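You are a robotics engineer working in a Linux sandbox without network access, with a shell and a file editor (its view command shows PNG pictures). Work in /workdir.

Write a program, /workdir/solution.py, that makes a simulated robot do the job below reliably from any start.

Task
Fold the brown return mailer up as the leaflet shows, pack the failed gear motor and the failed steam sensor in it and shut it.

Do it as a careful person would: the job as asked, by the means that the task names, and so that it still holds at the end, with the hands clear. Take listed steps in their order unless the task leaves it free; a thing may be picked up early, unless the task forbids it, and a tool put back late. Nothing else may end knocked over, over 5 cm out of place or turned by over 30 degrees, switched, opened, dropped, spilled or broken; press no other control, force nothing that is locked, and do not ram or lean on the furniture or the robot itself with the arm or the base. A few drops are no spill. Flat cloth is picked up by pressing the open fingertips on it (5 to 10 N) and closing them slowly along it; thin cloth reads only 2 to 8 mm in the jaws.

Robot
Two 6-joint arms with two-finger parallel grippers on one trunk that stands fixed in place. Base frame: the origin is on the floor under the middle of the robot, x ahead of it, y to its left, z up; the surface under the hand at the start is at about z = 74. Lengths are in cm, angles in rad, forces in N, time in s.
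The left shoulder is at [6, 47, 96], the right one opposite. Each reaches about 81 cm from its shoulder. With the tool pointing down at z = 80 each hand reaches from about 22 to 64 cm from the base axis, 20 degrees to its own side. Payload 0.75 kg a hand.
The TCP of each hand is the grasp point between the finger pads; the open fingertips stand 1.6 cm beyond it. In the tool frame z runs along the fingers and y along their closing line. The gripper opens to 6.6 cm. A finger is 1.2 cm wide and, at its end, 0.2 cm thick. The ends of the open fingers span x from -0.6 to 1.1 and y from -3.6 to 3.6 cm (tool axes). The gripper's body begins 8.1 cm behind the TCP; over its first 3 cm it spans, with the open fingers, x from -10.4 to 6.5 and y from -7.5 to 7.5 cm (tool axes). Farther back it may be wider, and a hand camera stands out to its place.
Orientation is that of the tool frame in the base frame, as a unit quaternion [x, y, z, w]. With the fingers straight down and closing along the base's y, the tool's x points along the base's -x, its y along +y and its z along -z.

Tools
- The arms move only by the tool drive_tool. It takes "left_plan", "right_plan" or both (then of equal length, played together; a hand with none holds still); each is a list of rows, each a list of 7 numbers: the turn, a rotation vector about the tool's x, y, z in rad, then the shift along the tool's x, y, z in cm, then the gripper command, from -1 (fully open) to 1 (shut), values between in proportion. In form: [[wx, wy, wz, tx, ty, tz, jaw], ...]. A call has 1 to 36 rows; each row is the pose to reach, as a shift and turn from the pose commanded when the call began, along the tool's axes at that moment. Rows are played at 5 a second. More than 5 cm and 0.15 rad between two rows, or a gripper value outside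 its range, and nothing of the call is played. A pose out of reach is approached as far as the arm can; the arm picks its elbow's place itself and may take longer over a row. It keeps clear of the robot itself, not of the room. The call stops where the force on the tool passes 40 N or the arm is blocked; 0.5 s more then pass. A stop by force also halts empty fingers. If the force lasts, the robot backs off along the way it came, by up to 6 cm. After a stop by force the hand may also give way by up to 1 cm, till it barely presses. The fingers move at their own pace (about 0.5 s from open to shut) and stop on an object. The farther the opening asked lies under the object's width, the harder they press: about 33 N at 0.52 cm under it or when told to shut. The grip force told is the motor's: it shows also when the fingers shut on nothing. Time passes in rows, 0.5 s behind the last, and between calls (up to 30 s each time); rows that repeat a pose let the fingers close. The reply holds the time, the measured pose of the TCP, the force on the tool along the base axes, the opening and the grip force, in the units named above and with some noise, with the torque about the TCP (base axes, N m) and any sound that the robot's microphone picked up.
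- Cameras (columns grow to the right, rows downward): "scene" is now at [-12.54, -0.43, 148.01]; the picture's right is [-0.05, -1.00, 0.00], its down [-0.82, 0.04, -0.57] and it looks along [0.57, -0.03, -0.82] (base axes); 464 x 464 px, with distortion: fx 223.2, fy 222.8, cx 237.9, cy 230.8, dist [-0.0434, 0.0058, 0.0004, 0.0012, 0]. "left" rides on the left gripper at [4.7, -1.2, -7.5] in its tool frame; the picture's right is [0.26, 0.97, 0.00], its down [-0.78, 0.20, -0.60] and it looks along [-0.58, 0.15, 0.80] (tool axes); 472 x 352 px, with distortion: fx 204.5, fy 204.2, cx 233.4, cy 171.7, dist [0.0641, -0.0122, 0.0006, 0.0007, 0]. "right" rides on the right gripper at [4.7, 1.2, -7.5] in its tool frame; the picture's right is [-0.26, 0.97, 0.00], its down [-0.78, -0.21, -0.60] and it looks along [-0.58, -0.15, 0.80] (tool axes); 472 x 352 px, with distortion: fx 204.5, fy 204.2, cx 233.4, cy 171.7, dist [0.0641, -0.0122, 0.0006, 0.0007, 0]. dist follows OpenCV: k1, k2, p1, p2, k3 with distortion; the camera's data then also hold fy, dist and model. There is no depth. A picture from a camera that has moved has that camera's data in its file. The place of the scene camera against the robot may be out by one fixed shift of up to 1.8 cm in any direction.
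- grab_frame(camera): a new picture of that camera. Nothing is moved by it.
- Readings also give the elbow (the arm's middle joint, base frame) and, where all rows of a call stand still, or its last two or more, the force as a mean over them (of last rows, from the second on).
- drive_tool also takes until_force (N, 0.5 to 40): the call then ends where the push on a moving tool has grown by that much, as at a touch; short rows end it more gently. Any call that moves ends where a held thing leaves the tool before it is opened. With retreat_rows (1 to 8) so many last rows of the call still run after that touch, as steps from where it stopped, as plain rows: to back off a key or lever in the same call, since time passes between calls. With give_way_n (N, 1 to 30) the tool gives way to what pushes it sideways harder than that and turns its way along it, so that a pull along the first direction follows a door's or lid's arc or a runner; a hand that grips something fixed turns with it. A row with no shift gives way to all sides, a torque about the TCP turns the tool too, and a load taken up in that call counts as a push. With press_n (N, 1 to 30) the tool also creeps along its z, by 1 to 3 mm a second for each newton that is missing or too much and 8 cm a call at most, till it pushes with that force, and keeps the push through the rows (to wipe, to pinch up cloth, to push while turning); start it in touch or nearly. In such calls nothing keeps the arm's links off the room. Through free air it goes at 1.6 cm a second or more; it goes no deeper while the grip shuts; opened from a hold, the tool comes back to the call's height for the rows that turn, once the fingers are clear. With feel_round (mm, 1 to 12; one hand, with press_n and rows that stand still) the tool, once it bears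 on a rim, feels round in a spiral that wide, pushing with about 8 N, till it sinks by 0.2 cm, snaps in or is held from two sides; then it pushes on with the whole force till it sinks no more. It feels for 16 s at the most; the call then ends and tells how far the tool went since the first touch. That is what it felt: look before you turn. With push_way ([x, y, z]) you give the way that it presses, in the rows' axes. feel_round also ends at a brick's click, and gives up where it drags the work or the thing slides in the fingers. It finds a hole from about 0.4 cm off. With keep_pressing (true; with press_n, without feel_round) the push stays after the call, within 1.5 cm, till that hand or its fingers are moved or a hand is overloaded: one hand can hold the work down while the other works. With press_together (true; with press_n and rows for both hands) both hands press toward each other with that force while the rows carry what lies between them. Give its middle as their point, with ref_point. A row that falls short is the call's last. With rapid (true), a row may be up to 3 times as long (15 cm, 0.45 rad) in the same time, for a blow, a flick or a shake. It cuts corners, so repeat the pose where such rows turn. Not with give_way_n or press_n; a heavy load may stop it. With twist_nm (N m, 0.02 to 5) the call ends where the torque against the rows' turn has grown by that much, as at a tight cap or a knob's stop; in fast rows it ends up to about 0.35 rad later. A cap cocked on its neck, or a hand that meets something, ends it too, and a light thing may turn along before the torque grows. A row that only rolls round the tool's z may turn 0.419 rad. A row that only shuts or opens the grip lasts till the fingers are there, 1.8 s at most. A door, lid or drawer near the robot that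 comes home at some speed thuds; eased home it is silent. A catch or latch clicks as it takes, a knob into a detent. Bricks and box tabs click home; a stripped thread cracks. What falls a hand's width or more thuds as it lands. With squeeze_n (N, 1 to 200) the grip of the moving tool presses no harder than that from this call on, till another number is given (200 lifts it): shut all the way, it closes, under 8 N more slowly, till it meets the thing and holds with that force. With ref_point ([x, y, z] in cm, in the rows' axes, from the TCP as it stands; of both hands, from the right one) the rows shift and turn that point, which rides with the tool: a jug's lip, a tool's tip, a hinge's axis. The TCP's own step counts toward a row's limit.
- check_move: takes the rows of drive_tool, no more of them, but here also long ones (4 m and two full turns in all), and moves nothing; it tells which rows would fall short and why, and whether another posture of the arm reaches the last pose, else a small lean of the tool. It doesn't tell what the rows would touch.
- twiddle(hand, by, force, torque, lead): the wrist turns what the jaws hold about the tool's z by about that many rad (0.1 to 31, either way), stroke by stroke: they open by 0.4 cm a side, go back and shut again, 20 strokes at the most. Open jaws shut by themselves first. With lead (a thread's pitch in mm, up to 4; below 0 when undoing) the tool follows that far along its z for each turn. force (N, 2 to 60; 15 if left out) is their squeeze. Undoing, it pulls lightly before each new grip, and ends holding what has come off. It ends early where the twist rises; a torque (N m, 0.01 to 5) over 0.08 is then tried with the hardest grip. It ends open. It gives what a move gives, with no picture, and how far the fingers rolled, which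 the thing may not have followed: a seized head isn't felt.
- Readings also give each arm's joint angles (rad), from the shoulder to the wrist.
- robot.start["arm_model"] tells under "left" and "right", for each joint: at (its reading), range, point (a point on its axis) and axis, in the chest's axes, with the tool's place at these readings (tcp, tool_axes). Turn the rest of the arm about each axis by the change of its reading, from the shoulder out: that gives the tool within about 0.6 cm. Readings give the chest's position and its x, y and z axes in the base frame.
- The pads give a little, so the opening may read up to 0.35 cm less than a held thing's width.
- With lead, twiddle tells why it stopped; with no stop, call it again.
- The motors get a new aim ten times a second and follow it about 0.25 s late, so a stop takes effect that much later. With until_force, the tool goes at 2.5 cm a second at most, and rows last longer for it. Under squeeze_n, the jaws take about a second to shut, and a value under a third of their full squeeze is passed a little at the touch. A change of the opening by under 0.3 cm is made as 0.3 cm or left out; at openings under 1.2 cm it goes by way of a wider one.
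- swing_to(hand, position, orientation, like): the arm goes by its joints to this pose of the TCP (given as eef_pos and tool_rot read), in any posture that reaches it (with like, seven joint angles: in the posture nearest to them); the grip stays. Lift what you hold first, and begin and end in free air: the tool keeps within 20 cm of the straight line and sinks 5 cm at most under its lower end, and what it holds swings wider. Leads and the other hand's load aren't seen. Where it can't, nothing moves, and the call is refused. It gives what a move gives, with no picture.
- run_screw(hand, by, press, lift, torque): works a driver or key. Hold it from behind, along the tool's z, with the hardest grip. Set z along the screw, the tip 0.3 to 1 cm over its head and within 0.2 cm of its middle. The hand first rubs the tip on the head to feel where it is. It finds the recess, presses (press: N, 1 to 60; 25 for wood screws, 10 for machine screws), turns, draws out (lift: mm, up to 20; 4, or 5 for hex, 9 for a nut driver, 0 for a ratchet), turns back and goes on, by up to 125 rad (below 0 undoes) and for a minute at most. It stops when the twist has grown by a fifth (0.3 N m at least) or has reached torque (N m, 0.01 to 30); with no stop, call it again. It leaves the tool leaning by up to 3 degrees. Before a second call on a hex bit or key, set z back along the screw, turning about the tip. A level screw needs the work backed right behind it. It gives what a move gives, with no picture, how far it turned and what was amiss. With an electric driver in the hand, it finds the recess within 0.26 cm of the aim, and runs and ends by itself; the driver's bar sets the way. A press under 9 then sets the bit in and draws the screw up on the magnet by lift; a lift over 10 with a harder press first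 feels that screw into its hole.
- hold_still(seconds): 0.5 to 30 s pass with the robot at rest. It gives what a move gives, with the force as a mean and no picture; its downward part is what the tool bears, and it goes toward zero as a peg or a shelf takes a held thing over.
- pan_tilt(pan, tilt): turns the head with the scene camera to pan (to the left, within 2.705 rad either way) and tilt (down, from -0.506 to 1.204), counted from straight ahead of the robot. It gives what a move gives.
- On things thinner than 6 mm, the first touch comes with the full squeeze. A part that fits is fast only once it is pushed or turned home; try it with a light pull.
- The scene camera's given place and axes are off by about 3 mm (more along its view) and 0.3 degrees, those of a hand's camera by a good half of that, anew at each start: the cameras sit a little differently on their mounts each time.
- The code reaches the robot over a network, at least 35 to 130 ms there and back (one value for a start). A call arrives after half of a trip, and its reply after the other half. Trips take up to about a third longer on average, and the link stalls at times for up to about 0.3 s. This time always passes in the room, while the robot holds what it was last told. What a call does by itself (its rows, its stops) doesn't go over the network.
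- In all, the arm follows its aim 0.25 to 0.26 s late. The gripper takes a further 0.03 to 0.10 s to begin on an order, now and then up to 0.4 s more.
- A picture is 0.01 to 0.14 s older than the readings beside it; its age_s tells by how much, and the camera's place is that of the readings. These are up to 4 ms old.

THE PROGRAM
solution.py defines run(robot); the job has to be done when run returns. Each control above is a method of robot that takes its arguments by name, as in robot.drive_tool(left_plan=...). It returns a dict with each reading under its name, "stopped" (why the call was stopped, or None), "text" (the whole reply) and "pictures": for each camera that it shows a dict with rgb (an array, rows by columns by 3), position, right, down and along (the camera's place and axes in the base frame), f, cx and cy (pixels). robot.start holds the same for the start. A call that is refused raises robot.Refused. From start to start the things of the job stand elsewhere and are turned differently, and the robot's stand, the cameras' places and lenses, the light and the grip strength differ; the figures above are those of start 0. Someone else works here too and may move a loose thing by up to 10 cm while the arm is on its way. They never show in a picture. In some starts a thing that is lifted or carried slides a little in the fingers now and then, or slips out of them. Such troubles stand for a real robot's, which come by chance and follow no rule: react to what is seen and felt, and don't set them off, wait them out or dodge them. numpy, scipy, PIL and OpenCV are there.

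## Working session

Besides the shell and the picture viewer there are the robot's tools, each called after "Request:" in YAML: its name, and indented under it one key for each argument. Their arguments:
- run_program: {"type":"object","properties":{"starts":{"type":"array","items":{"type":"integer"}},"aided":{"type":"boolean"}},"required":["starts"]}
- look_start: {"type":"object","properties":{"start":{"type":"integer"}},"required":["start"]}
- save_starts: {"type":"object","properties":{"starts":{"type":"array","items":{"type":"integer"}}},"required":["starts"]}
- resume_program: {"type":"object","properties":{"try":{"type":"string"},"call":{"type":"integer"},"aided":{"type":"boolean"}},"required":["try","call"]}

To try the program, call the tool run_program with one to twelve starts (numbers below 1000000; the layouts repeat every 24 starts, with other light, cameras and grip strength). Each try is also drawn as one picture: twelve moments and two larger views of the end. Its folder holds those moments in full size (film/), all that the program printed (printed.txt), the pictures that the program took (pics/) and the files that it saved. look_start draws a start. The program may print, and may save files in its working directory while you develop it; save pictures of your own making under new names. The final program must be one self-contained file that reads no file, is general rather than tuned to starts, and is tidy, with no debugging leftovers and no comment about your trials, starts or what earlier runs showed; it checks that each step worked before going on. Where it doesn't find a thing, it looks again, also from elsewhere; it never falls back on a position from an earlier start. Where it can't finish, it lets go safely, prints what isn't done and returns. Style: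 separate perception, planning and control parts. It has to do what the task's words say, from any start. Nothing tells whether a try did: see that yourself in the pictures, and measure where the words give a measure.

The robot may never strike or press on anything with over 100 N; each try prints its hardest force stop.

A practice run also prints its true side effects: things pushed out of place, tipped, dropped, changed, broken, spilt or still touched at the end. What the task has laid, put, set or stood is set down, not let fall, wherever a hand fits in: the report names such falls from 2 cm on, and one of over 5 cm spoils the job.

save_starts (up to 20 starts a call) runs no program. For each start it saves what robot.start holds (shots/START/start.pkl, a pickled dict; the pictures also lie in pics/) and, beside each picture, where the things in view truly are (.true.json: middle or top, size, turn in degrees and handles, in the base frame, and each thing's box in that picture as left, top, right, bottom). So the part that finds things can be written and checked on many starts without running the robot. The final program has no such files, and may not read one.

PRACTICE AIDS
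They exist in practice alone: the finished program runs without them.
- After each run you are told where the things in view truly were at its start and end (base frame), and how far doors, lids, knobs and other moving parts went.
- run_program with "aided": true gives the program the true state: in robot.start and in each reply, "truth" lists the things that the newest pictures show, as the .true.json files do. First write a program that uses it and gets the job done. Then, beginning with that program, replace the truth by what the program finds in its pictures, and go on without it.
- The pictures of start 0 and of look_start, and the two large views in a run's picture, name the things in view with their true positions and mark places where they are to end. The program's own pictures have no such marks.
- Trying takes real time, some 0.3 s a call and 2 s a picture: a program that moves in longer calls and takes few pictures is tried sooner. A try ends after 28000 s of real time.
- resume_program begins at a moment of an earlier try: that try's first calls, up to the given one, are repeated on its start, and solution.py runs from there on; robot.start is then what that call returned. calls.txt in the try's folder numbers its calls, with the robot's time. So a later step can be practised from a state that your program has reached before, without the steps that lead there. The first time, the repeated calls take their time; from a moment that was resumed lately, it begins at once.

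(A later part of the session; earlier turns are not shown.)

```bash
cd /workdir && sed -n 1150,1520p solution.py
```

```text
        arms = {name: self[name] for name in paths}
        goals = subdivided({name: arm.goal for name, arm in arms.items()}, paths, step, 0.11)
        try:
            commands = {name: list(map(arm.command_for, goals[name])) for name, arm in arms.items()}
        except OutOfReach:
            for arm in arms.values():
                arm.rebase()
            raise
        rows = subdivided({name: arm.command for name, arm in arms.items()}, commands, 4.9, 0.147)
        for first in range(0, max(map(len, rows.values())), self.ROWS_PER_CALL):
            plans = {}
            for name, arm in arms.items():
                part = rows[name][first:first + self.ROWS_PER_CALL]
                plans[name + "_plan"] = [as_row(arm.command, pose) for pose in part]
                arm.command, arm.opening = part[-1], part[-1].opening
            self.call("drive_tool", **plans, **options)

    def move(self, paths, step=3.0, **options):
        """Plays goals, one or a list for each hand. It goes on where card slides out of jaws that were not shut."""
        paths, before = as_lists(paths), {name: arm.goal for name, arm in self.arms.items()}
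        for _ in range(ATTEMPTS):
            try:
                return self.play(paths, step, **options)
            except Stopped as stop:
                loose = [name for name in SIDE if before[name].opening]
                if not any(f"({name} hand): the held thing left" in str(stop) for name in loose):
                    raise
            got_to = np.sum([[self.miss(name, goal) for goal in path] for name, path in paths.items()], axis=0).argmin()
            paths = {name: path[got_to:] for name, path in paths.items()}
            for name, arm in self.arms.items():
                if name in paths:
                    arm.goal = arm.goal.opened(paths[name][0].opening)
                else:
                    self.play({name: [before[name]]}, step)
        raise Trouble("the card keeps sliding out of the fingers")

    def push(self, paths, step):
        """Like move, but tells whether it got to the end instead of failing where the force reaches its limit."""
        try:
            self.move(paths, step)
        except Stopped as stop:
            if "force" not in str(stop):
                raise
            return False
        return True

    def reach(self, paths, step=3.0, within=0.15, corrections=1):
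        """Like move, but corrects until the tools are measured to be at the last goals."""
        paths = as_lists(paths)
        for _ in range(1 + corrections):
            for name in paths:
                self[name].rebase()
            self.move(paths, step)
            paths = {name: path[-1:] for name, path in paths.items() if self.miss(name, path[-1]) > within}
            if not paths:
                break

    def descend(self, name, goal, heights):
        """Comes down to a goal by way of these heights above it, and corrects at each without turning back."""
        for height in (*heights, 0):
            self.reach({name: goal.shifted(height * UP)}, corrections=0)

    def miss(self, name, goal):
        pose = self[name].pose()
        return max(np.linalg.norm(pose.p - goal.p), 4 * np.linalg.norm(rotvec(pose.R.T @ goal.R)))

    def keep_pressing(self, name, newtons):
        """Pushes down with a force that stays until this hand is moved."""
        arm = self[name]
        here, q = arm.pose(), arm.q
        self.call("drive_tool", **{name + "_plan": [as_row(here, here)] * 6}, press_n=newtons, keep_pressing=True,
                  push_way=list(map(float, here.R.T @ DOWN)))
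        arm.lag = np.clip(arm.lag + 3 * (arm.q - q), -arm.FRICTION_LAG, arm.FRICTION_LAG)
        arm.rebase()
        arm.command = arm.command.shifted(newtons / arm.NEWTONS_PER_CM * DOWN)

    def swing(self, name, goal, flipped=False):
        """Goes to a pose by the joints, with the wrist bent the usual way or flipped."""
        arm = self[name]
        q = arm.kin.posture(goal, flipped)
        D, t = arm.kin.displacement(q, -arm.offset)
        self.call("swing_to", hand=name, position=list(map(float, D @ goal.p + t)),
                  orientation=list(map(float, Rotation.from_matrix(D @ goal.R).as_quat())),
                  like=list(map(float, np.insert(q - arm.offset, 2, 0))))
        arm.relax()

    def wait(self, seconds):
        self.call("hold_still", seconds=seconds)


# ---------------------------------------------------------------------------------------------------------------------
# The job
# ---------------------------------------------------------------------------------------------------------------------

def trials(**ranges):
    """Sets of crease angles to try, each with one crease varied."""
    return [{name: angle} for name, angles in ranges.items() for angle in angles]


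class Bench:
    """What all steps share: the hands, the eyes, and the one hand that may be holding the mailer."""

    def __init__(self, robot):
        self.hands = Hands(robot)
        self.kins = {hand: self.hands[hand].kin for hand in SIDE}
        self.eyes = Eyes(self.hands)
        self.pinch = None
        self.rest = None

    @property
    def mailer(self):
        return self.eyes.mailer

    def free_hands(self):
        return [hand for hand in SIDE if not (self.pinch and self.pinch.hand == hand)]

    def look(self, cameras=None, **options):
        return self.eyes.look(self.free_hands() if cameras is None else cameras, **options)

    def park(self, *hands):
        """Takes hands to their lookouts: straight, or by the joints where the wrist has to unwind."""
        goals = {hand: lookout(hand, self.mailer) for hand in hands or self.free_hands()}
        try:
            self.hands.reach(goals, 4, corrections=0)
        except OutOfReach:
            for hand, goal in goals.items():
                self.hands.swing(hand, goal)
            self.hands.reach(goals, corrections=0)

    def require_card(self, hand, layers=1):
        width = self.hands[hand].width
        require(abs(width + 0.08 - layers * CARD) < 0.16, f"the {hand} jaws hold {width} cm instead of the card")

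    def close_on(self, pinch, goal):
        self.hands.move({pinch.hand: [goal.opened(0)] * 2})
        self.require_card(pinch.hand)

    def take(self, pinch):
        """Gets hold of the mailer by a panel that stands up."""
        if self.pinch and (self.pinch.hand, self.pinch.panel) == (pinch.hand, pinch.panel):
            return
        self.release()
        goal = pinch.goal(self.look(), 3.5)
        self.hands.reach({pinch.hand: [goal.backed(12), goal.backed(7.5)]}, within=0.4)
        self.hands.reach({pinch.hand: goal}, step=2, within=0.2)
        self.close_on(pinch, goal)
        self.pinch, self.rest = pinch, goal.opened(0)

    def carry(self, place, angles, bearing=12):
        """Takes the held mailer to a place, sets the held panel's angle, and bears down on it."""
        hand, here = self.pinch.hand, self.mailer
        there = here.placed(*place).folded(angles)
        if is_at(here, place, 1.2, 3):
            there = here.levelled().folded(angles)
        else:
            self.hands.move({hand: self.rest.shifted(0.6 * UP)})
            self.hands.move({hand: self.pinch.goal(there).shifted(0.6 * UP), OTHER[hand]: lookout(OTHER[hand], there)},
                            step=1.5)
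        self.rest, self.eyes.mailer = self.pinch.goal(there), there
        self.hands.reach({hand: self.rest})
        self.bear(bearing)

    def bear(self, newtons):
        self.hands.move({self.pinch.hand: self.rest.pushing(newtons * DOWN)})
        self.require_card(self.pinch.hand, self.pinch.layers)

    def release(self):
        """Lets go of the mailer where it stands on the table."""
        if not self.pinch:
            return
        pinch, self.pinch = self.pinch, None
        self.hands.move({pinch.hand: self.rest})
        if pinch == WING_PINCH:
            self.eyes.expect({"right wing": 104})
            self.hands.move({pinch.hand: WING_SWEEP.leave(Stance(pinch.hand, self.mailer, "lid"))}, step=1.5)
            self.park(pinch.hand)
        else:
            self.withdraw(pinch.hand, 3.0)

    def withdraw(self, hand, opening):
        """Opens the jaws, draws the hand back along its fingers, and takes it to its lookout."""
        arm = self.hands[hand]
        if arm.goal.force.any():
            self.hands.move({hand: arm.goal.pushing(0 * UP)})
        arm.rebase()
        loose = arm.goal.opened(opening)
        self.hands.move({hand: [loose, loose]}, squeeze_n=200)
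        back = loose.backed(8).shifted(UP)
        stance = Stance(hand, self.mailer.levelled())
        x, _, z = stance.local(back.tip)
        self.hands.move({hand: [back, back.shifted(stance.way(max(0, 17 - x), 0, max(0, 13 - z)))]})
        if arm.q[4] < 0:
            self.hands.swing(hand, lookout(hand, self.mailer))
        self.park(hand)


class Job(Bench):
    """The steps of the leaflet."""

    def __init__(self, robot):
        super().__init__(robot)
        self.load = None
        self.over_box = None
        self.packed = {}
        self.clicks_before = {}

    def survey(self):
        """Finds the blank and calibrates the arms and the cameras on it."""
        hands, eyes = self.hands, self.eyes
        aside = {hand: hands[hand].pose() for hand in SIDE}
        hands.move({hand: replace(pose, p=vec(38, -30 * SIDE[hand], max(pose.p[2], TABLE + 22)))
                    for hand, pose in aside.items()}, step=4)
        eyes.find_blank()
        blank, views = self.mailer, [eyes.scene]
        centred = blank.placed(*np.clip(blank.origin[:2], (35, -8), (42, 8)), 0)
        for tip, pose in SURVEY:
            hands.move({hand: Stance(hand, centred)(tip, pose, FULL_OPENING) for hand in SIDE}, step=4)
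            views += [eyes.view(hand) for hand in SIDE]
        self.park()
        eyes.find_blank()
        require(np.linalg.norm(self.mailer.origin - blank.origin) < 0.3
                and abs(self.mailer.heading - blank.heading) < 1, "the mailer was moved during the survey")
        eyes.calibrate(views + [eyes.scene])

    def lift_front_edge(self):
        """Clamps the front wall between a fingertip at its edge and one on the floor panel, and rocks it up."""
        hand, x = plan_edge_clamp(self.kins, self.mailer.levelled())
        hands, arm = self.hands, self.hands[hand]

        def pose(tilt, z=0.35, opening=FULL_OPENING):
            return edge_clamp(stance, x, tilt, z, opening)

        stance = Stance(hand, self.mailer.levelled())
        hands.move({hand: [pose(-2, 12), pose(-2, 4)]})
        stance = Stance(hand, self.eyes.sight(hand))
        for _ in range(3):
            hands.descend(hand, pose(-2, 0.55), (1.8, 0.8))
            if np.linalg.norm(stance.tip(arm, AFT)[1:] - (EDGE_CLAMP_Y, 0.5)) < 0.2:
                break
            hands.move({hand: pose(-2, 4)})
        hands.move({hand: pose(-2).pushing(20 * DOWN)})
        hands.move({hand: [arm.goal.opened(EDGE_CLAMP_OPENING)] * 3}, squeeze_n=12)
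        hands.move({hand: [pose(tilt, opening=arm.width).opened(EDGE_CLAMP_OPENING).pushing(20 * DOWN)
                           for tilt in np.linspace(-2, 33, 11)]}, squeeze_n=20)
        hands.move({hand: arm.goal.shifted(0.3 * UP).pushing(0 * UP)})
        loose = arm.goal.opened(FULL_OPENING)
        hands.move({hand: [loose.shifted(0.5 * UP), loose.shifted(3 * UP).backed(1)]}, step=1, squeeze_n=200)
        self.park(hand)

    def scoop_front_wall(self):
        """With the floor panel held down, one finger slides under the front wall and up along it to a pinch."""
        hands, blank = self.hands, self.mailer.levelled()
        hand, aim = plan_scoop(self.kins, blank)
        other, pinch = OTHER[hand], first_pinch(hand)
        on_floor = partial(thumb, other, blank, aim)
        hands.move({hand: [scoop(pinch, blank, -11.4, z) for z in (12, 3.5)], other: on_floor(8, 9)})
        seen = self.eyes.sight(hand)
        stance = Stance(hand, seen)
        hands.reach({other: on_floor(z=1.65)}, within=0.3)
        hands.move({other: on_floor(z=0.9)}, step=0.3)
        hands.keep_pressing(other, 16)
        hands.descend(hand, scoop(pinch, seen, -11.2, 0.4), (1.6, 0.7))
        hands.move({hand: scooping_path(pinch, seen)}, step=0.4)
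        upright = blank.folded({"front": 85})
        narrowing = stance((pinch.x, -6.2, 4.2), (0, pinch.slope), 2.5, FORE).pushing(stance.way(*AFT))
        hands.move({hand: [narrowing, pinch.goal(upright, 1.0), pinch.goal(upright)]}, step=0.5)
        hands.move({other: [hands[other].pose().shifted(UP), on_floor(9, 9), lookout(other, upright)]})
        self.require_card(hand)
        self.eyes.expect({"front": 85})
        self.pinch = pinch.as_taken(upright, hands[hand])
        self.rest = self.pinch.goal(upright)

    def overfold(self, shape, start, newtons):
        """Takes the held wall far over and keeps it there, so that it springs back to upright."""
        hand = self.pinch.hand
        self.hands.move({hand: [self.pinch.goal(shape(a)).pushing(newtons * DOWN) for a in arc(start, OVERFOLD)]})
        self.require_card(hand)
        self.hands.wait(15)
        self.hands.move({hand: [self.pinch.goal(shape(a)).pushing(newtons * (a - 85) / 60 * DOWN)
                                for a in arc(OVERFOLD, 85)]})
        self.rest, self.eyes.mailer = self.pinch.goal(shape(85)), shape(85)
        self.require_card(hand)

    def take_front_wall(self):
        """Gets hold of the raised front wall, unless a hand has it already."""
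        if not self.pinch:
            self.take(replace(first_pinch(plan_scoop(self.kins, self.look().levelled())[0]), y=-9.3))

    def fold_front_wall(self):
        unknown = trials(front=range(0, 100, 6))
        self.eyes.expect({"front": self.look(unknown=unknown).angles["front"]})
        if self.mailer.angles["front"] < 9:
            self.lift_front_edge()
            self.eyes.expect({"front": self.look(unknown=unknown).angles["front"]})
            require(self.mailer.angles["front"] >= 9, "the front wall's edge did not come up")
        if self.mailer.angles["front"] < 55:
            self.scoop_front_wall()
        self.take_front_wall()
        hand = self.pinch.hand
        self.carry(for_hand(hand, FRONT_WALL_PLACE), {"front": 82}, bearing=4)
        self.pinch = replace(self.pinch, x=self.pinch.as_taken(self.look(), self.hands[hand]).x)
        level = self.mailer.levelled()
        self.overfold(lambda angle: level.folded({"front": angle}), 82, 8)
        self.eyes.expect({"front": 85})

    def fold_back_wall(self):
        """One hand props the blank up, so that the other one gets at the back wall's ear and leads the wall round."""
        self.take_front_wall()
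        hands, prop, start = self.hands, self.pinch, self.eyes.usual["back"]
        holder, hand = prop.hand, OTHER[prop.hand]
        ear = Pinch(hand, hand + " back ear", 8.5, 8.5, 28)

        def shape(base, lift, angle, front=85):
            return propped(base, lift).folded({"front": front, "back": angle, ear.panel: ear_bend(angle)})

        lift, base = np.interp(start, (5, 40), (4.8, 0)), self.mailer.placed(*for_hand(holder, BACK_WALL_PLACE))
        hands.move({holder: self.rest.shifted(UP)})
        self.rest = prop.goal(shape(base, 0, start))
        hands.move({holder: prop.goal(shape(base, 1.5, start, 82)), hand: lookout(hand, base)}, step=1.5)
        hands.reach({holder: prop.goal(shape(base, lift, start, 74))}, within=0.2)
        self.require_card(holder)
        self.eyes.mailer = propped(base, lift)
        self.eyes.expect({"front": 74})
        seen = self.look(aloft=True)
        outward = Stance(hand, seen.levelled()).way(1, 0, 0)
        goal = ear.goal(seen.folded({ear.panel: ear_bend(start)}), 5.0)
        hands.swing(hand, goal.shifted(8 * outward + 7 * UP), flipped=True)
        hands.reach({hand: goal.shifted(4 * outward + 2 * UP).opened(FULL_OPENING).backed(3)}, within=0.4)
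        seen = self.look(aloft=True)
        goal = above_table(ear.goal(seen.folded({ear.panel: ear_bend(start)}), 5.0), 0.8)
        hands.reach({hand: [goal.shifted(6.5 * outward + 1.5 * UP), goal.shifted(6.5 * outward + 0.3 * UP), goal]},
                    step=1.5, within=0.2)
        self.close_on(ear, goal)

        base, prop, raised = seen.levelled(), prop.as_taken(seen, hands[holder]), max(start, 45)
        shapes = [shape(base, lift * left, np.interp(share, (0, 1), (start, raised)), 80)
                  for left, share in ((0.62, 1 / 3), (0.25, 2 / 3), (0, 1))]
        hands.move({hand: map(ear.goal, shapes), holder: map(prop.goal, shapes)}, step=0.7)
        self.require_card(hand)
        raised = max(raised, 60)
        self.rest, self.eyes.mailer = prop.goal(shapes[-1]), shape(base, 0, raised)
        hands.move({hand: ear.goal(self.mailer).pushing(2 * DOWN)})
        self.release()
        self.pinch, self.rest = ear, ear.goal(self.mailer)
        self.overfold(lambda angle: shape(base, 0, angle), raised, 4)
        self.eyes.expect({"front": 85, "back": 85})
        self.release()
        self.check_walls()

    def check_walls(self):
        seen = self.look(unknown=trials(back=range(0, 100, 8)))
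        self.eyes.expect({wall: seen.angles[wall] for wall in ("front", "back")})
        require(seen.angles["back"] > 76, "the back wall does not stay up")

    def sweep(self, hand, sweep):
        stance = Stance(hand, self.look(), sweep.panel)
        self.hands.reach({hand: sweep.approach(stance)}, within=0.25)
        self.hands.move({hand: sweep.stroke(stance) + sweep.squeeze(stance)}, step=0.7)
        self.require_card(hand, 2)
        return stance

    def fold_ear(self, hand, wall):
        self.take((front_pinch if wall == "front" else lid_pinch)(OTHER[hand]))
        self.carry(for_hand(hand, FRONT_EAR_PLACE) if wall == "front" else BOX_PLACE, {wall: 84})
        stance = self.sweep(hand, EAR_SWEEPS[wall])
        self.hands.move({hand: EAR_SWEEPS[wall].leave(stance)}, step=1.2)
        self.eyes.expect({f"{hand} {wall} ear": 88})
        self.park(hand)

    def raise_side_wall(self, hand):
        """The mailer is lifted so that the shut fingers get under its side; they then push the side upright."""
```

```bash
cd /workdir && sed -n 1520,1836p solution.py
```

```text
        """The mailer is lifted so that the shut fingers get under its side; they then push the side upright."""
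        hands, holder, stance = self.hands, self.pinch.hand, Stance(hand, self.mailer.levelled())
        hands.move({hand: scraper(stance, 23, 12, 46)})
        hands.move({hand: scraper(stance, 23, 6, 46), holder: self.rest.shifted(3.5 * UP)})
        hands.reach({hand: scraper(stance, 22, 1.4, 46), holder: self.rest.shifted(3.5 * UP)}, within=0.25)
        self.require_card(holder)
        hands.move({hand: scraper(stance, 19, 1.3, 46)}, step=0.5)
        hands.move({hand: scraper(stance, 18.3, 2.6, 42), holder: self.rest}, step=0.5)
        self.bear(10)
        hands.move({hand: [scraper(stance, *point) for point in ((17.2, 4.5), (14.8, 7.2), (11.8, 8.8), (8.5, 9.2))]},
                   step=1)
        outer = hand + " outer"
        require(self.look([], unknown=[{outer: angle} for angle in (0, 40, 85)]).angles[outer] > 65,
                f"the {hand} side wall did not come up")

    def has_clicked(self, hand):
        return self.hands.clicks > self.clicks_before.get(hand, np.inf)

    def seat_tab(self, hand, stance):
        """Squeezes the doubled wall, rocks it to ease its tab over the floor, and draws it down until it clicks."""
        hands, pose = self.hands, partial(on_doubled_wall, stance)
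        shut = pose(90)
        along = shut.R[:, 2]
        for squeeze in (24, 200, 200):
            hands.move({hand: [shut] * 3}, squeeze_n=squeeze)
            if not self.has_clicked(hand):
                hands.move({hand: map(pose, (85, 80, 80, 80, 85, 90))})
            for depth in (0.4, 0.8, 1.3):
                if self.has_clicked(hand) or hands[hand].width > 1.2:
                    break
                if not hands.push({hand: shut.shifted(depth * along).pushing(18 * along)}, step=0.15):
                    self.bear(10)
                    break
            if self.has_clicked(hand):
                return
            hands.move({hand: [hands[hand].goal.opened(1.8).pushing(0 * UP)] * 2 + [shut.opened(1.8)]})

    def lean_lid(self, degrees):
        self.rest = self.pinch.goal(self.mailer.levelled().folded({"back": 88, "lid": -degrees}))
        self.bear(10)

    def double_side_wall(self, hand):
        """Rolls the raised wall over and locks it, with the lid leaning back to make room for the gripper's body."""
        stance, self.clicks_before[hand] = Stance(hand, self.mailer.levelled()), self.hands.clicks
        self.lean_lid(10)
        for goal in rolling_path(stance):
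            self.hands.move({hand: goal}, step=0.5)
        self.seat_tab(hand, stance)
        self.withdraw(hand, 2.2)
        self.lean_lid(0)

    def roll_side_wall(self, hand):
        creases = [f"{hand} {name}" for name in ("outer", "top", "inner")]
        states = [dict(zip(creases, angles)) for angles in ((0, 0, 0), (20, 0, 0), (40, 5, 5), (50, 30, 10),
                                                            (55, 55, 50), (90, 80, 99))]

        def measure():
            seen = self.look(unknown=states)
            self.eyes.expect({name: seen.angles[name] for name in creases})
            return [seen.angles[name] for name in creases]

        self.take(lid_pinch(OTHER[hand]))
        self.carry(BOX_PLACE, {"back": 88})
        outer, top, inner = measure()
        if not (self.has_clicked(hand) and outer > 80):
            if top + inner < 60:
                self.raise_side_wall(hand)
            else:
                stance = Stance(hand, self.mailer.levelled())
                self.hands.move({hand: [span(stance, (17, 12), (21, 7)), span(stance, (11.5, 9.5), (15.5, 4.4))]})
            self.eyes.expect(states[-1])
            self.double_side_wall(hand)
            require(measure()[0] > 80, f"the {hand} side wall is not locked")
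        self.eyes.expect({**states[-1], f"{hand} front ear": 90, f"{hand} back ear": 90})

    def set_for_packing(self):
        self.eyes.expect({"front": 89, "back": 89})
        self.take(lid_pinch(RIGHT))
        self.carry(BOX_PLACE, {"back": 89}, bearing=0)
        self.release()

    def locate(self, part):
        """The middle and heading of a part on the table; the hands go looking if the head does not see it."""
        def sighting(camera):
            return find_part(self.eyes.view(camera), part, vec(44, 0), 55)

        found, usual = sighting("scene"), LEFT if part.place < 0 else RIGHT
        for hand in (usual, OTHER[usual]):
            if not found:
                for pose in search_poses(hand):
                    self.hands.move({hand: pose}, step=4)
                    found = sighting(hand) or sighting("scene")
                    if found:
                        break
                self.park(hand)
        require(found, f"the {part.name} is not to be seen")
        return found

    def pick(self, grasp, frame):
        """Takes a part from the table and lifts it a little."""
        hands, hand, part = self.hands, grasp.hand, grasp.part
        hands.swing(hand, grasp.overview(frame).shifted(3 * UP))
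        goal = grasp.overview(frame)
        for look in range(4):
            hands.reach({hand: goal}, within=0.3)
            found = find_part(self.eyes.view(hand), part, frame.origin, 14)
            require(found, f"the {part.name} is no longer where it was")
            before, turned = frame, wrapped(found[1] - frame.heading, 180) * part.oblong
            frame = table_frame(found[0], frame.heading + turned)
            if look and np.linalg.norm(frame.origin - before.origin) < 0.7 and abs(turned) < 10:
                break
            goal = grasp.goal(frame, 4.5, opening=FULL_OPENING)
        hands.reach({hand: [grasp.goal(frame, z, opening=FULL_OPENING) for z in (3, 0.55)]}, step=1.5)
        hands.move({hand: [grasp.goal(frame, 0.55)] * 2})
        self.load = grasp
        self.require_load()
        hands.move({hand: grasp.goal(frame, 1.8)})

    def require_load(self):
        part = self.load.part
        require(abs(self.hands[self.load.hand].width + 0.13 - part.width) < 0.5, f"the {part.name} is not in the jaws")

    def set_down(self, goal, clearance):
        """Lowers the load to a goal, lets go of it and rises clear."""
        hands, hand = self.hands, self.load.hand
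        hands.reach({hand: goal.shifted(1.2 * UP)}, step=1.5)
        hands.move({hand: goal}, step=0.4)
        self.require_load()
        loose, self.load = goal.opened(self.load.part.width + 0.7), None
        hands.move({hand: [loose] * 2})
        hands.move({hand: loose.shifted(clearance * UP)})

    def put_aside(self, target):
        """Sets the load down on the table beside the work."""
        hand = self.load.hand
        here, goal = self.hands[hand].goal, self.load.goal(target, 0.55)
        height = TABLE + 10 if abs(here.p[1]) < 16 else here.p[2]
        self.hands.move({hand: [pose.shifted((height - pose.p[2]) * UP) for pose in (here, goal)]}, step=2)
        self.set_down(goal, 12)
        self.hands.swing(hand, lookout(hand, self.mailer))

    def make_room(self, part):
        middle, heading = self.locate(part)
        if in_the_way(middle):
            grasp, frame, target = plan_grasp(self.kins, part, middle, heading, places_aside(nearer_hand(middle)),
                                              pitches=(90, 76, 108))
            self.pick(grasp, frame)
            self.put_aside(target)

    def put_in_box(self, part):
        grasp, frame, _ = plan_grasp(self.kins, part, *self.locate(part), [self.mailer.levelled()], pitches=[76])
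        self.pick(grasp, frame)
        hands, hand, (place, height) = self.hands, grasp.hand, place_in_box(part, self.packed)

        def pose(x, z):
            return grasp.goal(self.mailer.levelled(), z, x)

        hands.move({hand: pose(18, 2.2)}, step=2)
        self.look([OTHER[hand]])
        self.require_load()
        self.over_box = grasp
        hands.reach({hand: [pose(15, 8.2), pose(place * SIDE[hand], 8.2)]}, step=2, within=0.2)
        self.require_load()
        self.set_down(pose(place * SIDE[hand], height), 9.8 - height)

    def look_into_box(self):
        """Notes where the part last carried over the box lies in it, if it does."""
        grasp, box = self.over_box, self.mailer.levelled()
        for x in (grasp.part.place, -grasp.part.place):
            self.hands.move({grasp.hand: grasp.goal(box, 10, x * SIDE[grasp.hand], FULL_OPENING)})
            found = find_in_box(self.eyes.view(grasp.hand), box, grasp.part)
            if found is not None:
                self.packed[grasp.part] = found
                break
        self.over_box = None
        self.hands.move({grasp.hand: grasp.beside(box)})
        self.hands.swing(grasp.hand, lookout(grasp.hand, box))

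    def pack(self, part):
        if self.over_box:
            self.hands.swing(self.over_box.hand, self.over_box.beside(self.look().levelled()))
            self.look_into_box()
        if part not in self.packed:
            self.put_in_box(part)
            self.look_into_box()
        require(part in self.packed, f"the {part.name} is not to be seen in the box")

    def hold_by_wing(self):
        """Folds the right wing and keeps it squeezed against the lid."""
        if self.pinch == WING_PINCH:
            return
        if self.eyes.usual["left wing"] == 0:
            self.take(DEEP_PINCH)
            self.carry(BOX_PLACE, {"back": 89}, bearing=8)
        stance = self.sweep(RIGHT, WING_SWEEP)
        self.eyes.expect({"right wing": 172})
        rest = WING_SWEEP.squeeze(stance)[-1]
        self.hands.move({RIGHT: rest.pushing(8 * DOWN)})
        self.release()
        self.pinch, self.rest = WING_PINCH, rest

    def fold_wings(self):
        self.hold_by_wing()
        stance = self.sweep(LEFT, WING_SWEEP)
        self.hands.wait(2)
        self.hands.move({LEFT: WING_SWEEP.leave(stance)}, step=1.5)
        self.eyes.expect({"left wing": 92})
        self.park(LEFT)

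    def fold_flap(self):
        """One finger pushes the tuck flap over while the other hand steadies the lid; the jaws then span both."""
        hands, hand = self.hands, LEFT
        self.hold_by_wing()
        if not is_at(self.look(), BOX_PLACE, 2, 5):
            self.carry(BOX_PLACE, {}, bearing=8)
            self.look()
        box = self.mailer.levelled()
        stance = Stance(hand, box)
        behind = flap_push(hand, box, 0, 2.0)
        hands.reach({hand: [behind.shifted(stance.way(11, 0.5, 2.5)), behind.shifted(stance.way(0, 0.5, 2)), behind]},
                    within=0.3)
        for angles in (range(10, 91, 10), (100, 110, 120)):
            hands.move({hand: [flap_stroke(hand, box, angle) for angle in angles],
                        RIGHT: [self.rest.pushing(lid_brace(box, angle)) for angle in angles]}, step=0.7)
            hands[hand].rebase()
        hands.move({hand: [straddle(hand, box, 3, 122)] * 2, RIGHT: self.rest.pushing(4 * DOWN)}, step=0.5)
        self.release()
        seen = self.look([RIGHT], unknown=trials(flap=range(0, 130, 15)))
        self.eyes.expect({"flap": 60})
        require(seen.angles["flap"] > 95, "the tuck flap is not folded")

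    def lower_lid(self):
        """Keeps the tuck flap folded while the lid comes down, until the flap is behind the front wall."""
        hands, hand, box = self.hands, LEFT, self.mailer.levelled()
        stance = Stance(hand, box)
        for lid, flap in ((15, 122), (30, 122), (45, 122), (57, 120), (65, 116), (72, 110)):
            hands.move({hand: straddle(hand, box, lid, flap).pushing(4 * DOWN)}, step=0.5)
        _, y, z = stance.tip(hands[hand], AFT)
        hands[hand].rebase()
        for height, bank, opening, step in ((z - 0.4, 10, 4.8, 0.4), (z - 0.6, 5, FULL_OPENING, 0.5),
                                            (LID_TOP + 0.2, 5, FULL_OPENING, 0.3), (10, 5, FULL_OPENING, 0.7)):
            hands.move({hand: stance((0, y, height), (0, 74, 0, bank), opening, AFT)}, step=step)
        self.eyes.expect({"lid": 85, "flap": 92, "right wing": 100})
        self.park()

    def press_lid(self):
        """Pushes the lid's front edge down until it is level with the walls, and keeps it there while it sets."""
        stance = Stance(LEFT, self.mailer.levelled())
        self.hands.reach({LEFT: [on_lid(stance, 12), on_lid(stance, 8.5)]})
        for newtons in (5, 10, 15):
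            self.hands.move({LEFT: on_lid(stance, LID_TOP).pushing(newtons * DOWN)}, step=0.3)
            if stance.tip(self.hands[LEFT])[2] < LID_TOP + 0.25:
                break
        self.hands.wait(12)
        self.hands.move({LEFT: on_lid(stance, 10)}, step=1)
        self.park()

    def lid_angle(self):
        self.hands.reach({RIGHT: side_view(RIGHT, self.look(unknown=trials(lid=range(90, -1, -6))).levelled())},
                         corrections=0)
        seen = self.look(unknown=trials(lid=range(90, -1, -6)))
        self.eyes.expect({"lid": seen.angles["lid"]})
        self.park(RIGHT)
        return seen.angles["lid"]

    def shut_lid(self):
        if self.eyes.usual["lid"] < 25:
            self.fold_flap()
            self.lower_lid()
        require(self.lid_angle() > 65, "the tuck flap has not gone in")
        self.press_lid()
        require(self.lid_angle() > 85, "the lid does not stay shut")

    def recover(self):
        """Brings both hands back to their lookouts after a failed attempt."""
        if self.load and abs(self.hands[self.load.hand].width - self.load.part.width) < 1:
            self.put_aside(places_aside(self.load.hand)[0])
        self.load = None
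        for hand in self.free_hands():
            self.withdraw(hand, min(max(self.hands[hand].width + 1, 3), FULL_OPENING))
        self.release()

    def steps(self):
        return [("find the mailer", self.survey),
                *[(f"move the {part.name} out of the way", partial(self.make_room, part)) for part in PARTS],
                ("fold the front wall up", self.fold_front_wall),
                ("fold the back wall up", self.fold_back_wall),
                *[(f"fold the {hand} {wall} ear in", partial(self.fold_ear, hand, wall))
                  for wall in ("front", "back") for hand in (LEFT, RIGHT)],
                *[(f"roll the {hand} side wall in", partial(self.roll_side_wall, hand)) for hand in (RIGHT, LEFT)],
                ("set the box straight", self.set_for_packing),
                *[(f"pack the {part.name}", partial(self.pack, part)) for part in PARTS],
                ("fold the wings", self.fold_wings),
                ("shut the lid", self.shut_lid)]

    def attempt(self, name, step):
        for _ in range(ATTEMPTS):
            try:
                step()
                return True
            except Trouble as trouble:
                print(f"Could not {name}: {trouble}.")
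            for _ in range(ATTEMPTS):
                try:
                    self.recover()
                    break
                except Trouble as trouble:
                    print(f"Could not draw back: {trouble}.")
        return False


def run(robot):
    job = Job(robot)
    steps = job.steps()
    while steps and job.attempt(*steps[0]):
        steps.pop(0)
    print("Not done: " + "; ".join(name for name, _ in steps) + "." if steps else "The mailer is packed and shut.")
```

Request:
run_program:
  starts: [62,63,64,65,66,67,68,69,70,71,72,73]

```text
start 62: the program ran to its end; ended at 587 s after 445 calls; force stops 0; side effects: none; picture: runs/092_start62/film.png
truly, at the start (base frame, cm): brown return mailer middle [35.9, -1.8, 74.1], turned -69.0 degrees; failed gear motor middle [41.9, 29.2, 74.9], turned -141.0 degrees; brown return mailer inside top [36.2, -1.6, 74.3], turned -69.0 degrees; failed steam sensor middle [39.4, -28.2, 74.9], turned -93.0 degrees; brown return mailer right inner wall middle [42.1, -18.3, 74.1], turned to -0.0 degrees (shut 90.0, open 0.0); brown return mailer right wall top middle [41.0, -15.3, 74.1], turned to -0.0 degrees (shut 90.0, open 0.0); brown return mailer right front ear middle [32.3, -14.0, 74.1], turned to -0.0 degrees (shut 90.0, open 0.0); brown return mailer right outer wall middle [39.9, -12.3, 74.1], turned to -0.0 degrees (shut 90.0, open 0.0); brown return mailer right back ear middle [46.6, -8.5, 74.1], turned to 0.0 degrees (shut 90.0, open 0.0); brown return mailer front wall middle [28.6, -4.5, 74.1], turned to 0.0 degrees (shut 90.0, open 0.0); brown return mailer back wall middle [43.2, 1.0, 74.1], turned to -0.0 degrees (shut 90.0, open 0.0); brown return mailer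 right lid wing middle [53.6, -5.0, 74.1], turned to 0.0 degrees (shut 90.0, open 0.0); brown return mailer left wall top middle [30.7, 11.8, 74.1], turned to -0.0 degrees (shut 90.0, open 0.0); brown return mailer left inner wall middle [29.6, 14.7, 74.1], turned to -0.0 degrees (shut 90.0, open 0.0); brown return mailer left outer wall middle [31.9, 8.7, 74.1], turned to -0.0 degrees (shut 90.0, open 0.0); brown return mailer left front ear middle [25.1, 5.0, 74.1], turned to -0.0 degrees (shut 90.0, open 0.0)
truly, at the end (base frame, cm): brown return mailer left wall top middle [36.9, 7.8, 80.0], turned to 80.7 degrees (shut 90.0, open 0.0); brown return mailer right wall top middle [37.1, -8.3, 80.0], turned to 80.8 degrees (shut 90.0, open 0.0); brown return mailer left outer wall middle [36.8, 8.1, 77.1], turned to 89.6 degrees (shut 90.0, open 0.0); brown return mailer right outer wall middle [37.1, -8.6, 77.1], turned to 89.6 degrees (shut 90.0, open 0.0); brown return mailer left inner wall middle [36.9, 7.4, 77.2], turned to 98.5 degrees (shut 90.0, open 0.0); brown return mailer right inner wall middle [37.1, -7.9, 77.2], turned to 98.4 degrees (shut 90.0, open 0.0); brown return mailer left lid wing middle [37.0, 6.7, 77.6], turned to 96.2 degrees (shut 90.0, open 0.0); brown return mailer right lid wing middle [37.2, -6.9, 77.7], turned to 103.3 degrees (shut 90.0, open 0.0); brown return mailer lid middle [37.0, -0.2, 79.7], turned to 91.5 degrees (shut 90.0, open 0.0); brown return mailer front wall middle [32.0, -0.3, 77.0], turned to 89.1 degrees (shut 90.0, open 0.0); brown return mailer back wall middle [41.8, -0.2, 77.1], turned to 91.3 degrees (shut 90.0, open 0.0); leaflet middle [71.9, -2.3, 87.3], turned -85.0 degrees
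truly, parts that move: brown return mailer right inner wall turns from 90 (shut) to 0 (open) degrees: -0 at the start, -0 to 109.8 on the way, 98.4 at the end; brown return mailer right wall top turns from 90 (shut) to 0 (open) degrees: -0 at the start, -0 to 89.4 on the way, 80.8 at the end; brown return mailer right front ear turns from 90 (shut) to 0 (open) degrees: -0 at the start, -16.7 to 172 on the way, 89.4 at the end; brown return mailer right outer wall turns from 90 (shut) to 0 (open) degrees: -0 at the start, -0 to 90.5 on the way, 89.6 at the end; brown return mailer right back ear turns from 90 (shut) to 0 (open) degrees: 0 at the start, -8.4 to 172 on the way, 89.4 at the end; brown return mailer front wall turns from 90 (shut) to 0 (open) degrees: 0 at the start, 0 to 144.1 on the way, 89.1 at the end; brown return mailer back wall turns from 90 (shut) to 0 (open) degrees: -0 at the start, -0 to 140.2 on the way, 91.3 at the end; brown return mailer right lid wing turns from 90 (shut) to 0 (open) degrees: 0 at the start, 0 to 172 on the way, 103.3 at the end
Could not pack the steam sensor: stopped in row 5 (right hand): the held thing left the tool; the commanded pose is now the measured one.
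Could not pack the steam sensor: the steam sensor is not in the jaws.
The mailer is packed and shut.

start 63: the program ran to its end; ended at 568 s after 441 calls; force stops 0; side effects: none; picture: runs/092_start63/film.png
truly, at the start (base frame, cm): brown return mailer middle [38.3, 6.3, 74.1], turned -104.0 degrees; failed gear motor middle [44.4, 28.9, 74.9], turned -18.0 degrees; brown return mailer inside top [38.7, 6.3, 74.3], turned -104.0 degrees; failed steam sensor middle [32.5, -26.4, 74.9], turned -128.0 degrees; brown return mailer right wall top middle [34.9, -7.7, 74.1], turned to -0.0 degrees (shut 90.0, open 0.0); brown return mailer right inner wall middle [34.2, -10.8, 74.1], turned to -0.0 degrees (shut 90.0, open 0.0); brown return mailer right outer wall middle [35.7, -4.6, 74.1], turned to -0.0 degrees (shut 90.0, open 0.0); brown return mailer right front ear middle [28.5, -1.7, 74.1], turned to -0.0 degrees (shut 90.0, open 0.0); brown return mailer right back ear middle [43.4, -5.3, 74.1], turned to 0.0 degrees (shut 90.0, open 0.0); brown return mailer front wall middle [30.8, 8.2, 74.1], turned to 0.0 degrees (shut 90.0, open 0.0); brown return mailer back wall middle [45.9, 4.5, 74.1], turned to -0.0 degrees (shut 90.0, open 0.0); brown return mailer right lid wing middle [51.2, -6.3, 74.1], turned to 0.0 degrees (shut 90.0, open 0.0); brown return mailer lid middle [53.4, 2.7, 74.1], turned to -0.0 degrees (shut 90.0, open 0.0); brown return mailer left front ear middle [33.3, 18.0, 74.1], turned to -0.0 degrees (shut 90.0, open 0.0); brown return mailer left outer wall middle [41.0, 17.3, 74.1], turned to -0.0 degrees (shut 90.0, open 0.0); brown return mailer left wall top middle [41.7, 20.4, 74.1], turned to -0.0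 degrees (shut 90.0, open 0.0)
truly, at the end (base frame, cm): brown return mailer middle [36.3, 0.6, 74.1], turned -92.0 degrees; failed gear motor middle [36.2, 2.6, 75.2], turned -50.0 degrees; failed steam sensor middle [36.1, -2.7, 75.2], turned -2.0 degrees; brown return mailer left lid wing middle [36.4, 7.6, 81.8], turned to 96.6 degrees (shut 90.0, open 0.0); brown return mailer right lid wing middle [36.0, -6.1, 81.8], turned to 103.2 degrees (shut 90.0, open 0.0); brown return mailer left wall top middle [36.5, 8.6, 80.0], turned to 82.2 degrees (shut 90.0, open 0.0); brown return mailer right wall top middle [36.0, -7.4, 80.0], turned to 80.5 degrees (shut 90.0, open 0.0); brown return mailer left outer wall middle [36.5, 8.9, 77.1], turned to 89.6 degrees (shut 90.0, open 0.0); brown return mailer right outer wall middle [36.0, -7.7, 77.1], turned to 89.6 degrees (shut 90.0, open 0.0); brown return mailer left inner wall middle [36.5, 8.2, 77.2], turned to 97.0 degrees (shut 90.0, open 0.0); brown return mailer right inner wall middle [36.0, -7.0, 77.2], turned to 98.7 degrees (shut 90.0, open 0.0); brown return mailer right front ear middle [33.3, -7.3, 76.9], turned to 89.4 degrees (shut 90.0, open 0.0); brown return mailer tuck flap middle [31.9, 0.7, 85.7], turned to 64.8 degrees (shut 90.0, open 0.0); brown return mailer lid middle [37.7, 0.6, 83.3], turned to 44.4 degrees (shut 90.0, open 0.0); brown return mailer back wall middle [41.1, 0.5, 77.1], turned to 91.2 degrees (shut 90.0, open 0.0); brown return mailer front wall middle [31.4, 0.7, 77.0], turned to 90.6 degrees (shut 90.0, open 0.0)
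truly, parts that move: brown return mailer right wall top turns from 90 (shut) to 0 (open) degrees: -0 at the start, -0 to 90.5 on the way, 80.5 at the end; brown return mailer right inner wall turns from 90 (shut) to 0 (open) degrees: -0 at the start, -0 to 105.9 on the way, 98.7 at the end; brown return mailer right outer wall turns from 90 (shut) to 0 (open) degrees: -0 at the start, -0 to 90.4 on the way, 89.6 at the end; brown return mailer right front ear turns from 90 (shut) to 0 (open) degrees: -0 at the start, -18.2 to 172 on the way, 89.4 at the end; brown return mailer right back ear turns from 90 (shut) to 0 (open) degrees: 0 at the start, -24.8 to 172 on the way, 89.4 at the end; brown return mailer front wall turns from 90 (shut) to 0 (open) degrees: 0 at the start, 0 to 144.6 on the way, 90.6 at the end; brown return mailer back wall turns from 90 (shut) to 0 (open) degrees: -0 at the start, -0 to 140.5 on the way, 91.2 at the end; brown return mailer right lid wing turns from 90 (shut) to 0 (open) degrees: 0 at the start, 0 to 172 on the way, 103.2 at the end
Could not shut the lid: the tuck flap has not gone in.
Could not shut the lid: the tuck flap has not gone in.
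Could not shut the lid: the tuck flap has not gone in.
Could not shut the lid: the tuck flap has not gone in.
Not done: shut the lid.

start 64: the program ran to its end; ended at 642 s after 475 calls; force stops 1, the hardest at 41 N; side effects: none; picture: runs/092_start64/film.png
truly, at the start (base frame, cm): brown return mailer middle [33.5, 4.6, 74.1], turned -59.0 degrees; failed gear motor middle [45.1, 32.5, 74.9], turned -66.0 degrees; brown return mailer inside top [33.8, 4.8, 74.3], turned -59.0 degrees; failed steam sensor middle [54.2, -23.0, 74.9], turned -141.0 degrees; brown return mailer left lid wing middle [42.0, 20.5, 74.1], turned to 0.0 degrees (shut 90.0, open 0.0); brown return mailer left back ear middle [34.8, 17.2, 74.1], turned to 0.0 degrees (shut 90.0, open 0.0); brown return mailer left wall top middle [26.0, 17.0, 74.1], turned to -0.0 degrees (shut 90.0, open 0.0); brown return mailer left inner wall middle [24.4, 19.7, 74.1], turned to -0.0 degrees (shut 90.0, open 0.0); brown return mailer left outer wall middle [27.7, 14.3, 74.1], turned to -0.0 degrees (shut 90.0, open 0.0); brown return mailer lid middle [46.7, 12.5, 74.1], turned to -0.0 degrees (shut 90.0, open 0.0); brown return mailer back wall middle [40.2, 8.6, 74.1], turned to -0.0 degrees (shut 90.0, open 0.0); brown return mailer tuck flap middle [53.0, 16.2, 74.1], turned to -0.0 degrees (shut 90.0, open 0.0); brown return mailer left front ear middle [21.7, 9.4, 74.1], turned to -0.0 degrees (shut 90.0, open 0.0); brown return mailer right lid wing middle [51.5, 4.5, 74.1], turned to 0.0 degrees (shut 90.0, open 0.0); brown return mailer right back ear middle [45.2, -0.2, 74.1], turned to 0.0 degrees (shut 90.0, open 0.0); brown return mailer front wall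 middle [26.8, 0.6, 74.1], turned to 0.0 degrees (shut 90.0, open 0.0)
truly, at the end (base frame, cm): brown return mailer right wall top middle [36.3, -7.2, 80.0], turned to 80.4 degrees (shut 90.0, open 0.0); brown return mailer left wall top middle [36.8, 8.9, 80.0], turned to 81.4 degrees (shut 90.0, open 0.0); brown return mailer right outer wall middle [36.3, -7.5, 77.1], turned to 89.6 degrees (shut 90.0, open 0.0); brown return mailer right inner wall middle [36.3, -6.8, 77.2], turned to 98.8 degrees (shut 90.0, open 0.0); brown return mailer right lid wing middle [36.5, -5.9, 77.7], turned to 103.3 degrees (shut 90.0, open 0.0); brown return mailer left outer wall middle [36.8, 9.2, 77.1], turned to 89.6 degrees (shut 90.0, open 0.0); brown return mailer left inner wall middle [36.8, 8.5, 77.2], turned to 97.8 degrees (shut 90.0, open 0.0); brown return mailer left lid wing middle [36.9, 7.8, 77.6], turned to 96.4 degrees (shut 90.0, open 0.0); brown return mailer lid middle [36.6, 0.9, 79.7], turned to 91.5 degrees (shut 90.0, open 0.0); brown return mailer front wall middle [31.6, 1.0, 77.0], turned to 89.1 degrees (shut 90.0, open 0.0); brown return mailer back wall middle [41.4, 0.7, 77.1], turned to 91.3 degrees (shut 90.0, open 0.0); leaflet middle [71.9, -7.1, 87.3], turned -94.0 degrees
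truly, parts that move: brown return mailer left lid wing turns from 90 (shut) to 0 (open) degrees: 0 at the start, 0 to 172 on the way, 96.4 at the end; brown return mailer left back ear turns from 90 (shut) to 0 (open) degrees: 0 at the start, -25 to 172 on the way, 89.4 at the end; brown return mailer left wall top turns from 90 (shut) to 0 (open) degrees: -0 at the start, -0 to 99.4 on the way, 81.4 at the end; brown return mailer left inner wall turns from 90 (shut) to 0 (open) degrees: -0 at the start, -0 to 109.3 on the way, 97.8 at the end; brown return mailer left outer wall turns from 90 (shut) to 0 (open) degrees: -0 at the start, -0 to 90.4 on the way, 89.6 at the end; brown return mailer lid turns from 90 (shut) to 0 (open) degrees: -0 at the start, -7.6 to 91.5 on the way, 91.5 at the end; brown return mailer back wall turns from 90 (shut) to 0 (open) degrees: -0 at the start, -0 to 140.3 on the way, 91.3 at the end; brown return mailer tuck flap turns from 90 (shut) to 0 (open) degrees: -0 at the start, -0 to 123.4 on the way, 88.1 at the end
Could not fold the front wall up: stopped in row 1 (left hand): the force on the tool passed its limit at 41 N (the readings are from after the stop); the commanded pose is now the measured one.
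Could not pack the gear motor: stopped in row 1 (left hand): the held thing left the tool; the commanded pose is now the measured one.
The mailer is packed and shut.

start 65: the program ran to its end; ended at 560 s after 430 calls; force stops 0; side effects: none; picture: runs/092_start65/film.png
truly, at the start (base frame, cm): brown return mailer middle [33.5, 5.2, 74.1], turned -128.0 degrees; failed gear motor middle [42.6, 32.7, 74.9], turned 84.0 degrees; brown return mailer inside top [33.8, 5.0, 74.3], turned -128.0 degrees; failed steam sensor middle [39.1, -26.2, 74.9], turned -169.0 degrees; brown return mailer right outer wall middle [26.6, -3.7, 74.1], turned to -0.0 degrees (shut 90.0, open 0.0); brown return mailer right wall top middle [24.6, -6.2, 74.1], turned to -0.0 degrees (shut 90.0, open 0.0); brown return mailer right back ear middle [33.3, -7.5, 74.1], turned to 0.0 degrees (shut 90.0, open 0.0); brown return mailer right inner wall middle [22.6, -8.7, 74.1], turned to -0.0 degrees (shut 90.0, open 0.0); brown return mailer left inner wall middle [44.3, 19.1, 74.1], turned to -0.0 degrees (shut 90.0, open 0.0); brown return mailer left wall top middle [42.4, 16.6, 74.1], turned to -0.0 degrees (shut 90.0, open 0.0); brown return mailer right front ear middle [21.2, 1.9, 74.1], turned to -0.0 degrees (shut 90.0, open 0.0); brown return mailer left front ear middle [33.6, 17.9, 74.1], turned to -0.0 degrees (shut 90.0, open 0.0); brown return mailer right lid wing middle [39.9, -11.6, 74.1], turned to 0.0 degrees (shut 90.0, open 0.0); brown return mailer left outer wall middle [40.4, 14.1, 74.1], turned to -0.0 degrees (shut 90.0, open 0.0); brown return mailer back wall middle [39.6, 0.4, 74.1], turned to -0.0 degrees (shut 90.0, open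 0.0); brown return mailer front wall middle [27.3, 10.0, 74.1], turned to 0.0 degrees (shut 90.0, open 0.0)
truly, at the end (base frame, cm): brown return mailer middle [36.2, 2.4, 74.1], turned -90.0 degrees; failed gear motor middle [36.1, 4.6, 75.2], turned 52.0 degrees; brown return mailer inside top [36.6, 2.4, 74.3], turned -90.0 degrees; failed steam sensor middle [35.7, -0.8, 75.2], turned -180.0 degrees; brown return mailer left lid wing middle [37.3, 9.3, 83.6], turned to 96.6 degrees (shut 90.0, open 0.0); brown return mailer right lid wing middle [37.3, -4.4, 83.6], turned to 103.3 degrees (shut 90.0, open 0.0); brown return mailer left wall top middle [36.2, 10.4, 80.0], turned to 79.8 degrees (shut 90.0, open 0.0); brown return mailer right wall top middle [36.2, -5.7, 80.0], turned to 78.8 degrees (shut 90.0, open 0.0); brown return mailer left outer wall middle [36.2, 10.7, 77.1], turned to 89.6 degrees (shut 90.0, open 0.0); brown return mailer tuck flap middle [35.0, 2.4, 88.9], turned to 65.1 degrees (shut 90.0, open 0.0); brown return mailer right outer wall middle [36.2, -6.0, 77.1], turned to 89.6 degrees (shut 90.0, open 0.0); brown return mailer left inner wall middle [36.2, 10.0, 77.3], turned to 99.4 degrees (shut 90.0, open 0.0); brown return mailer right inner wall middle [36.2, -5.3, 77.3], turned to 100.3 degrees (shut 90.0, open 0.0); brown return mailer left front ear middle [33.4, 10.4, 76.9], turned to 89.4 degrees (shut 90.0, open 0.0); brown return mailer right front ear middle [33.4, -5.6, 76.9], turned to 89.4 degrees (shut 90.0, open 0.0); brown return mailer lid middle [39.2, 2.4, 84.4], turned to 20.0 degrees (shut 90.0, open 0.0)
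truly, parts that move: brown return mailer right outer wall turns from 90 (shut) to 0 (open) degrees: -0 at the start, -0 to 90.5 on the way, 89.6 at the end; brown return mailer right wall top turns from 90 (shut) to 0 (open) degrees: -0 at the start, -0 to 89.4 on the way, 78.8 at the end; brown return mailer right back ear turns from 90 (shut) to 0 (open) degrees: 0 at the start, -24.5 to 172 on the way, 89.4 at the end; brown return mailer right inner wall turns from 90 (shut) to 0 (open) degrees: -0 at the start, -0 to 109.8 on the way, 100.3 at the end; brown return mailer left inner wall turns from 90 (shut) to 0 (open) degrees: -0 at the start, -0.2 to 104.3 on the way, 99.4 at the end; brown return mailer left wall top turns from 90 (shut) to 0 (open) degrees: -0 at the start, -0.3 to 99.2 on the way, 79.8 at the end; brown return mailer right front ear turns from 90 (shut) to 0 (open) degrees: -0 at the start, -14.4 to 172 on the way, 89.4 at the end; brown return mailer left front ear turns from 90 (shut) to 0 (open) degrees: -0 at the start, -14.4 to 172 on the way, 89.4 at the end
Could not shut the lid: stopped in row 1 (left hand): the held thing left the tool; the commanded pose is now the measured one.
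Could not shut the lid: the right hand cannot reach [39.1 -8.3 85.5].
Could not shut the lid: the mailer does not look as it should.
Could not shut the lid: the right hand cannot reach [39.2 -8.3 85.4].
Not done: shut the lid.

start 66: the program ran to its end; ended at 541 s after 411 calls; force stops 0; side effects: none; picture: runs/092_start66/film.png
truly, at the start (base frame, cm): brown return mailer middle [38.1, -5.7, 74.1], turned -52.0 degrees; failed gear motor middle [40.2, 32.2, 74.9], turned 74.0 degrees; brown return mailer inside top [38.5, -5.5, 74.3], turned -52.0 degrees; failed steam sensor middle [48.3, -32.3, 74.9], turned 42.0 degrees; brown return mailer left back ear middle [38.0, 7.0, 74.1], turned to 0.0 degrees (shut 90.0, open 0.0); brown return mailer left inner wall middle [27.3, 8.2, 74.1], turned to -0.0 degrees (shut 90.0, open 0.0); brown return mailer left wall top middle [29.3, 5.7, 74.1], turned to -0.0 degrees (shut 90.0, open 0.0); brown return mailer left outer wall middle [31.2, 3.2, 74.1], turned to -0.0 degrees (shut 90.0, open 0.0); brown return mailer left lid wing middle [44.7, 11.1, 74.1], turned to 0.0 degrees (shut 90.0, open 0.0); brown return mailer right front ear middle [38.3, -18.4, 74.1], turned to -0.0 degrees (shut 90.0, open 0.0); brown return mailer left front ear middle [25.9, -2.4, 74.1], turned to -0.0 degrees (shut 90.0, open 0.0); brown return mailer front wall middle [32.0, -10.5, 74.1], turned to 0.0 degrees (shut 90.0, open 0.0); brown return mailer right outer wall middle [45.0, -14.6, 74.1], turned to -0.0 degrees (shut 90.0, open 0.0); brown return mailer back wall middle [44.3, -0.9, 74.1], turned to -0.0 degrees (shut 90.0, open 0.0); brown return mailer right wall top middle [47.0,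 -17.2, 74.1], turned to -0.0 degrees (shut 90.0, open 0.0); brown return mailer right inner wall middle [48.9, -19.7, 74.1], turned to -0.0 degrees (shut 90.0, open 0.0)
truly, at the end (base frame, cm): brown return mailer left wall top middle [36.8, 8.8, 80.0], turned to 81.1 degrees (shut 90.0, open 0.0); brown return mailer right wall top middle [36.9, -7.2, 80.0], turned to 80.8 degrees (shut 90.0, open 0.0); brown return mailer left outer wall middle [36.8, 9.2, 77.1], turned to 89.6 degrees (shut 90.0, open 0.0); brown return mailer right outer wall middle [36.9, -7.5, 77.1], turned to 89.6 degrees (shut 90.0, open 0.0); brown return mailer left inner wall middle [36.8, 8.5, 77.2], turned to 98.1 degrees (shut 90.0, open 0.0); brown return mailer right inner wall middle [36.9, -6.8, 77.2], turned to 98.4 degrees (shut 90.0, open 0.0); brown return mailer left lid wing middle [36.9, 7.8, 77.6], turned to 96.7 degrees (shut 90.0, open 0.0); brown return mailer right lid wing middle [37.0, -5.9, 77.7], turned to 103.3 degrees (shut 90.0, open 0.0); brown return mailer lid middle [36.9, 0.8, 79.7], turned to 91.5 degrees (shut 90.0, open 0.0); brown return mailer front wall middle [31.9, 0.8, 77.0], turned to 89.1 degrees (shut 90.0, open 0.0); brown return mailer back wall middle [41.7, 0.8, 77.1], turned to 91.3 degrees (shut 90.0, open 0.0); leaflet middle [77.7, -10.4, 87.3], turned -94.0 degrees
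truly, parts that move: brown return mailer left back ear turns from 90 (shut) to 0 (open) degrees: 0 at the start, -24.5 to 172 on the way, 89.4 at the end; brown return mailer left inner wall turns from 90 (shut) to 0 (open) degrees: -0 at the start, -0 to 112.3 on the way, 98.1 at the end; brown return mailer left wall top turns from 90 (shut) to 0 (open) degrees: -0 at the start, -0 to 99.6 on the way, 81.1 at the end; brown return mailer left outer wall turns from 90 (shut) to 0 (open) degrees: -0 at the start, -0 to 90.4 on the way, 89.6 at the end; brown return mailer left lid wing turns from 90 (shut) to 0 (open) degrees: 0 at the start, 0 to 172 on the way, 96.7 at the end; brown return mailer right front ear turns from 90 (shut) to 0 (open) degrees: -0 at the start, -14.7 to 172 on the way, 89.4 at the end; brown return mailer left front ear turns from 90 (shut) to 0 (open) degrees: -0 at the start, -14.7 to 172 on the way, 89.4 at the end; brown return mailer front wall turns from 90 (shut) to 0 (open) degrees: 0 at the start, 0 to 143.5 on the way, 89.1 at the end
The mailer is packed and shut.

start 67: the program ran to its end; ended at 595 s after 427 calls; force stops 0; side effects: none; picture: runs/092_start67/film.png
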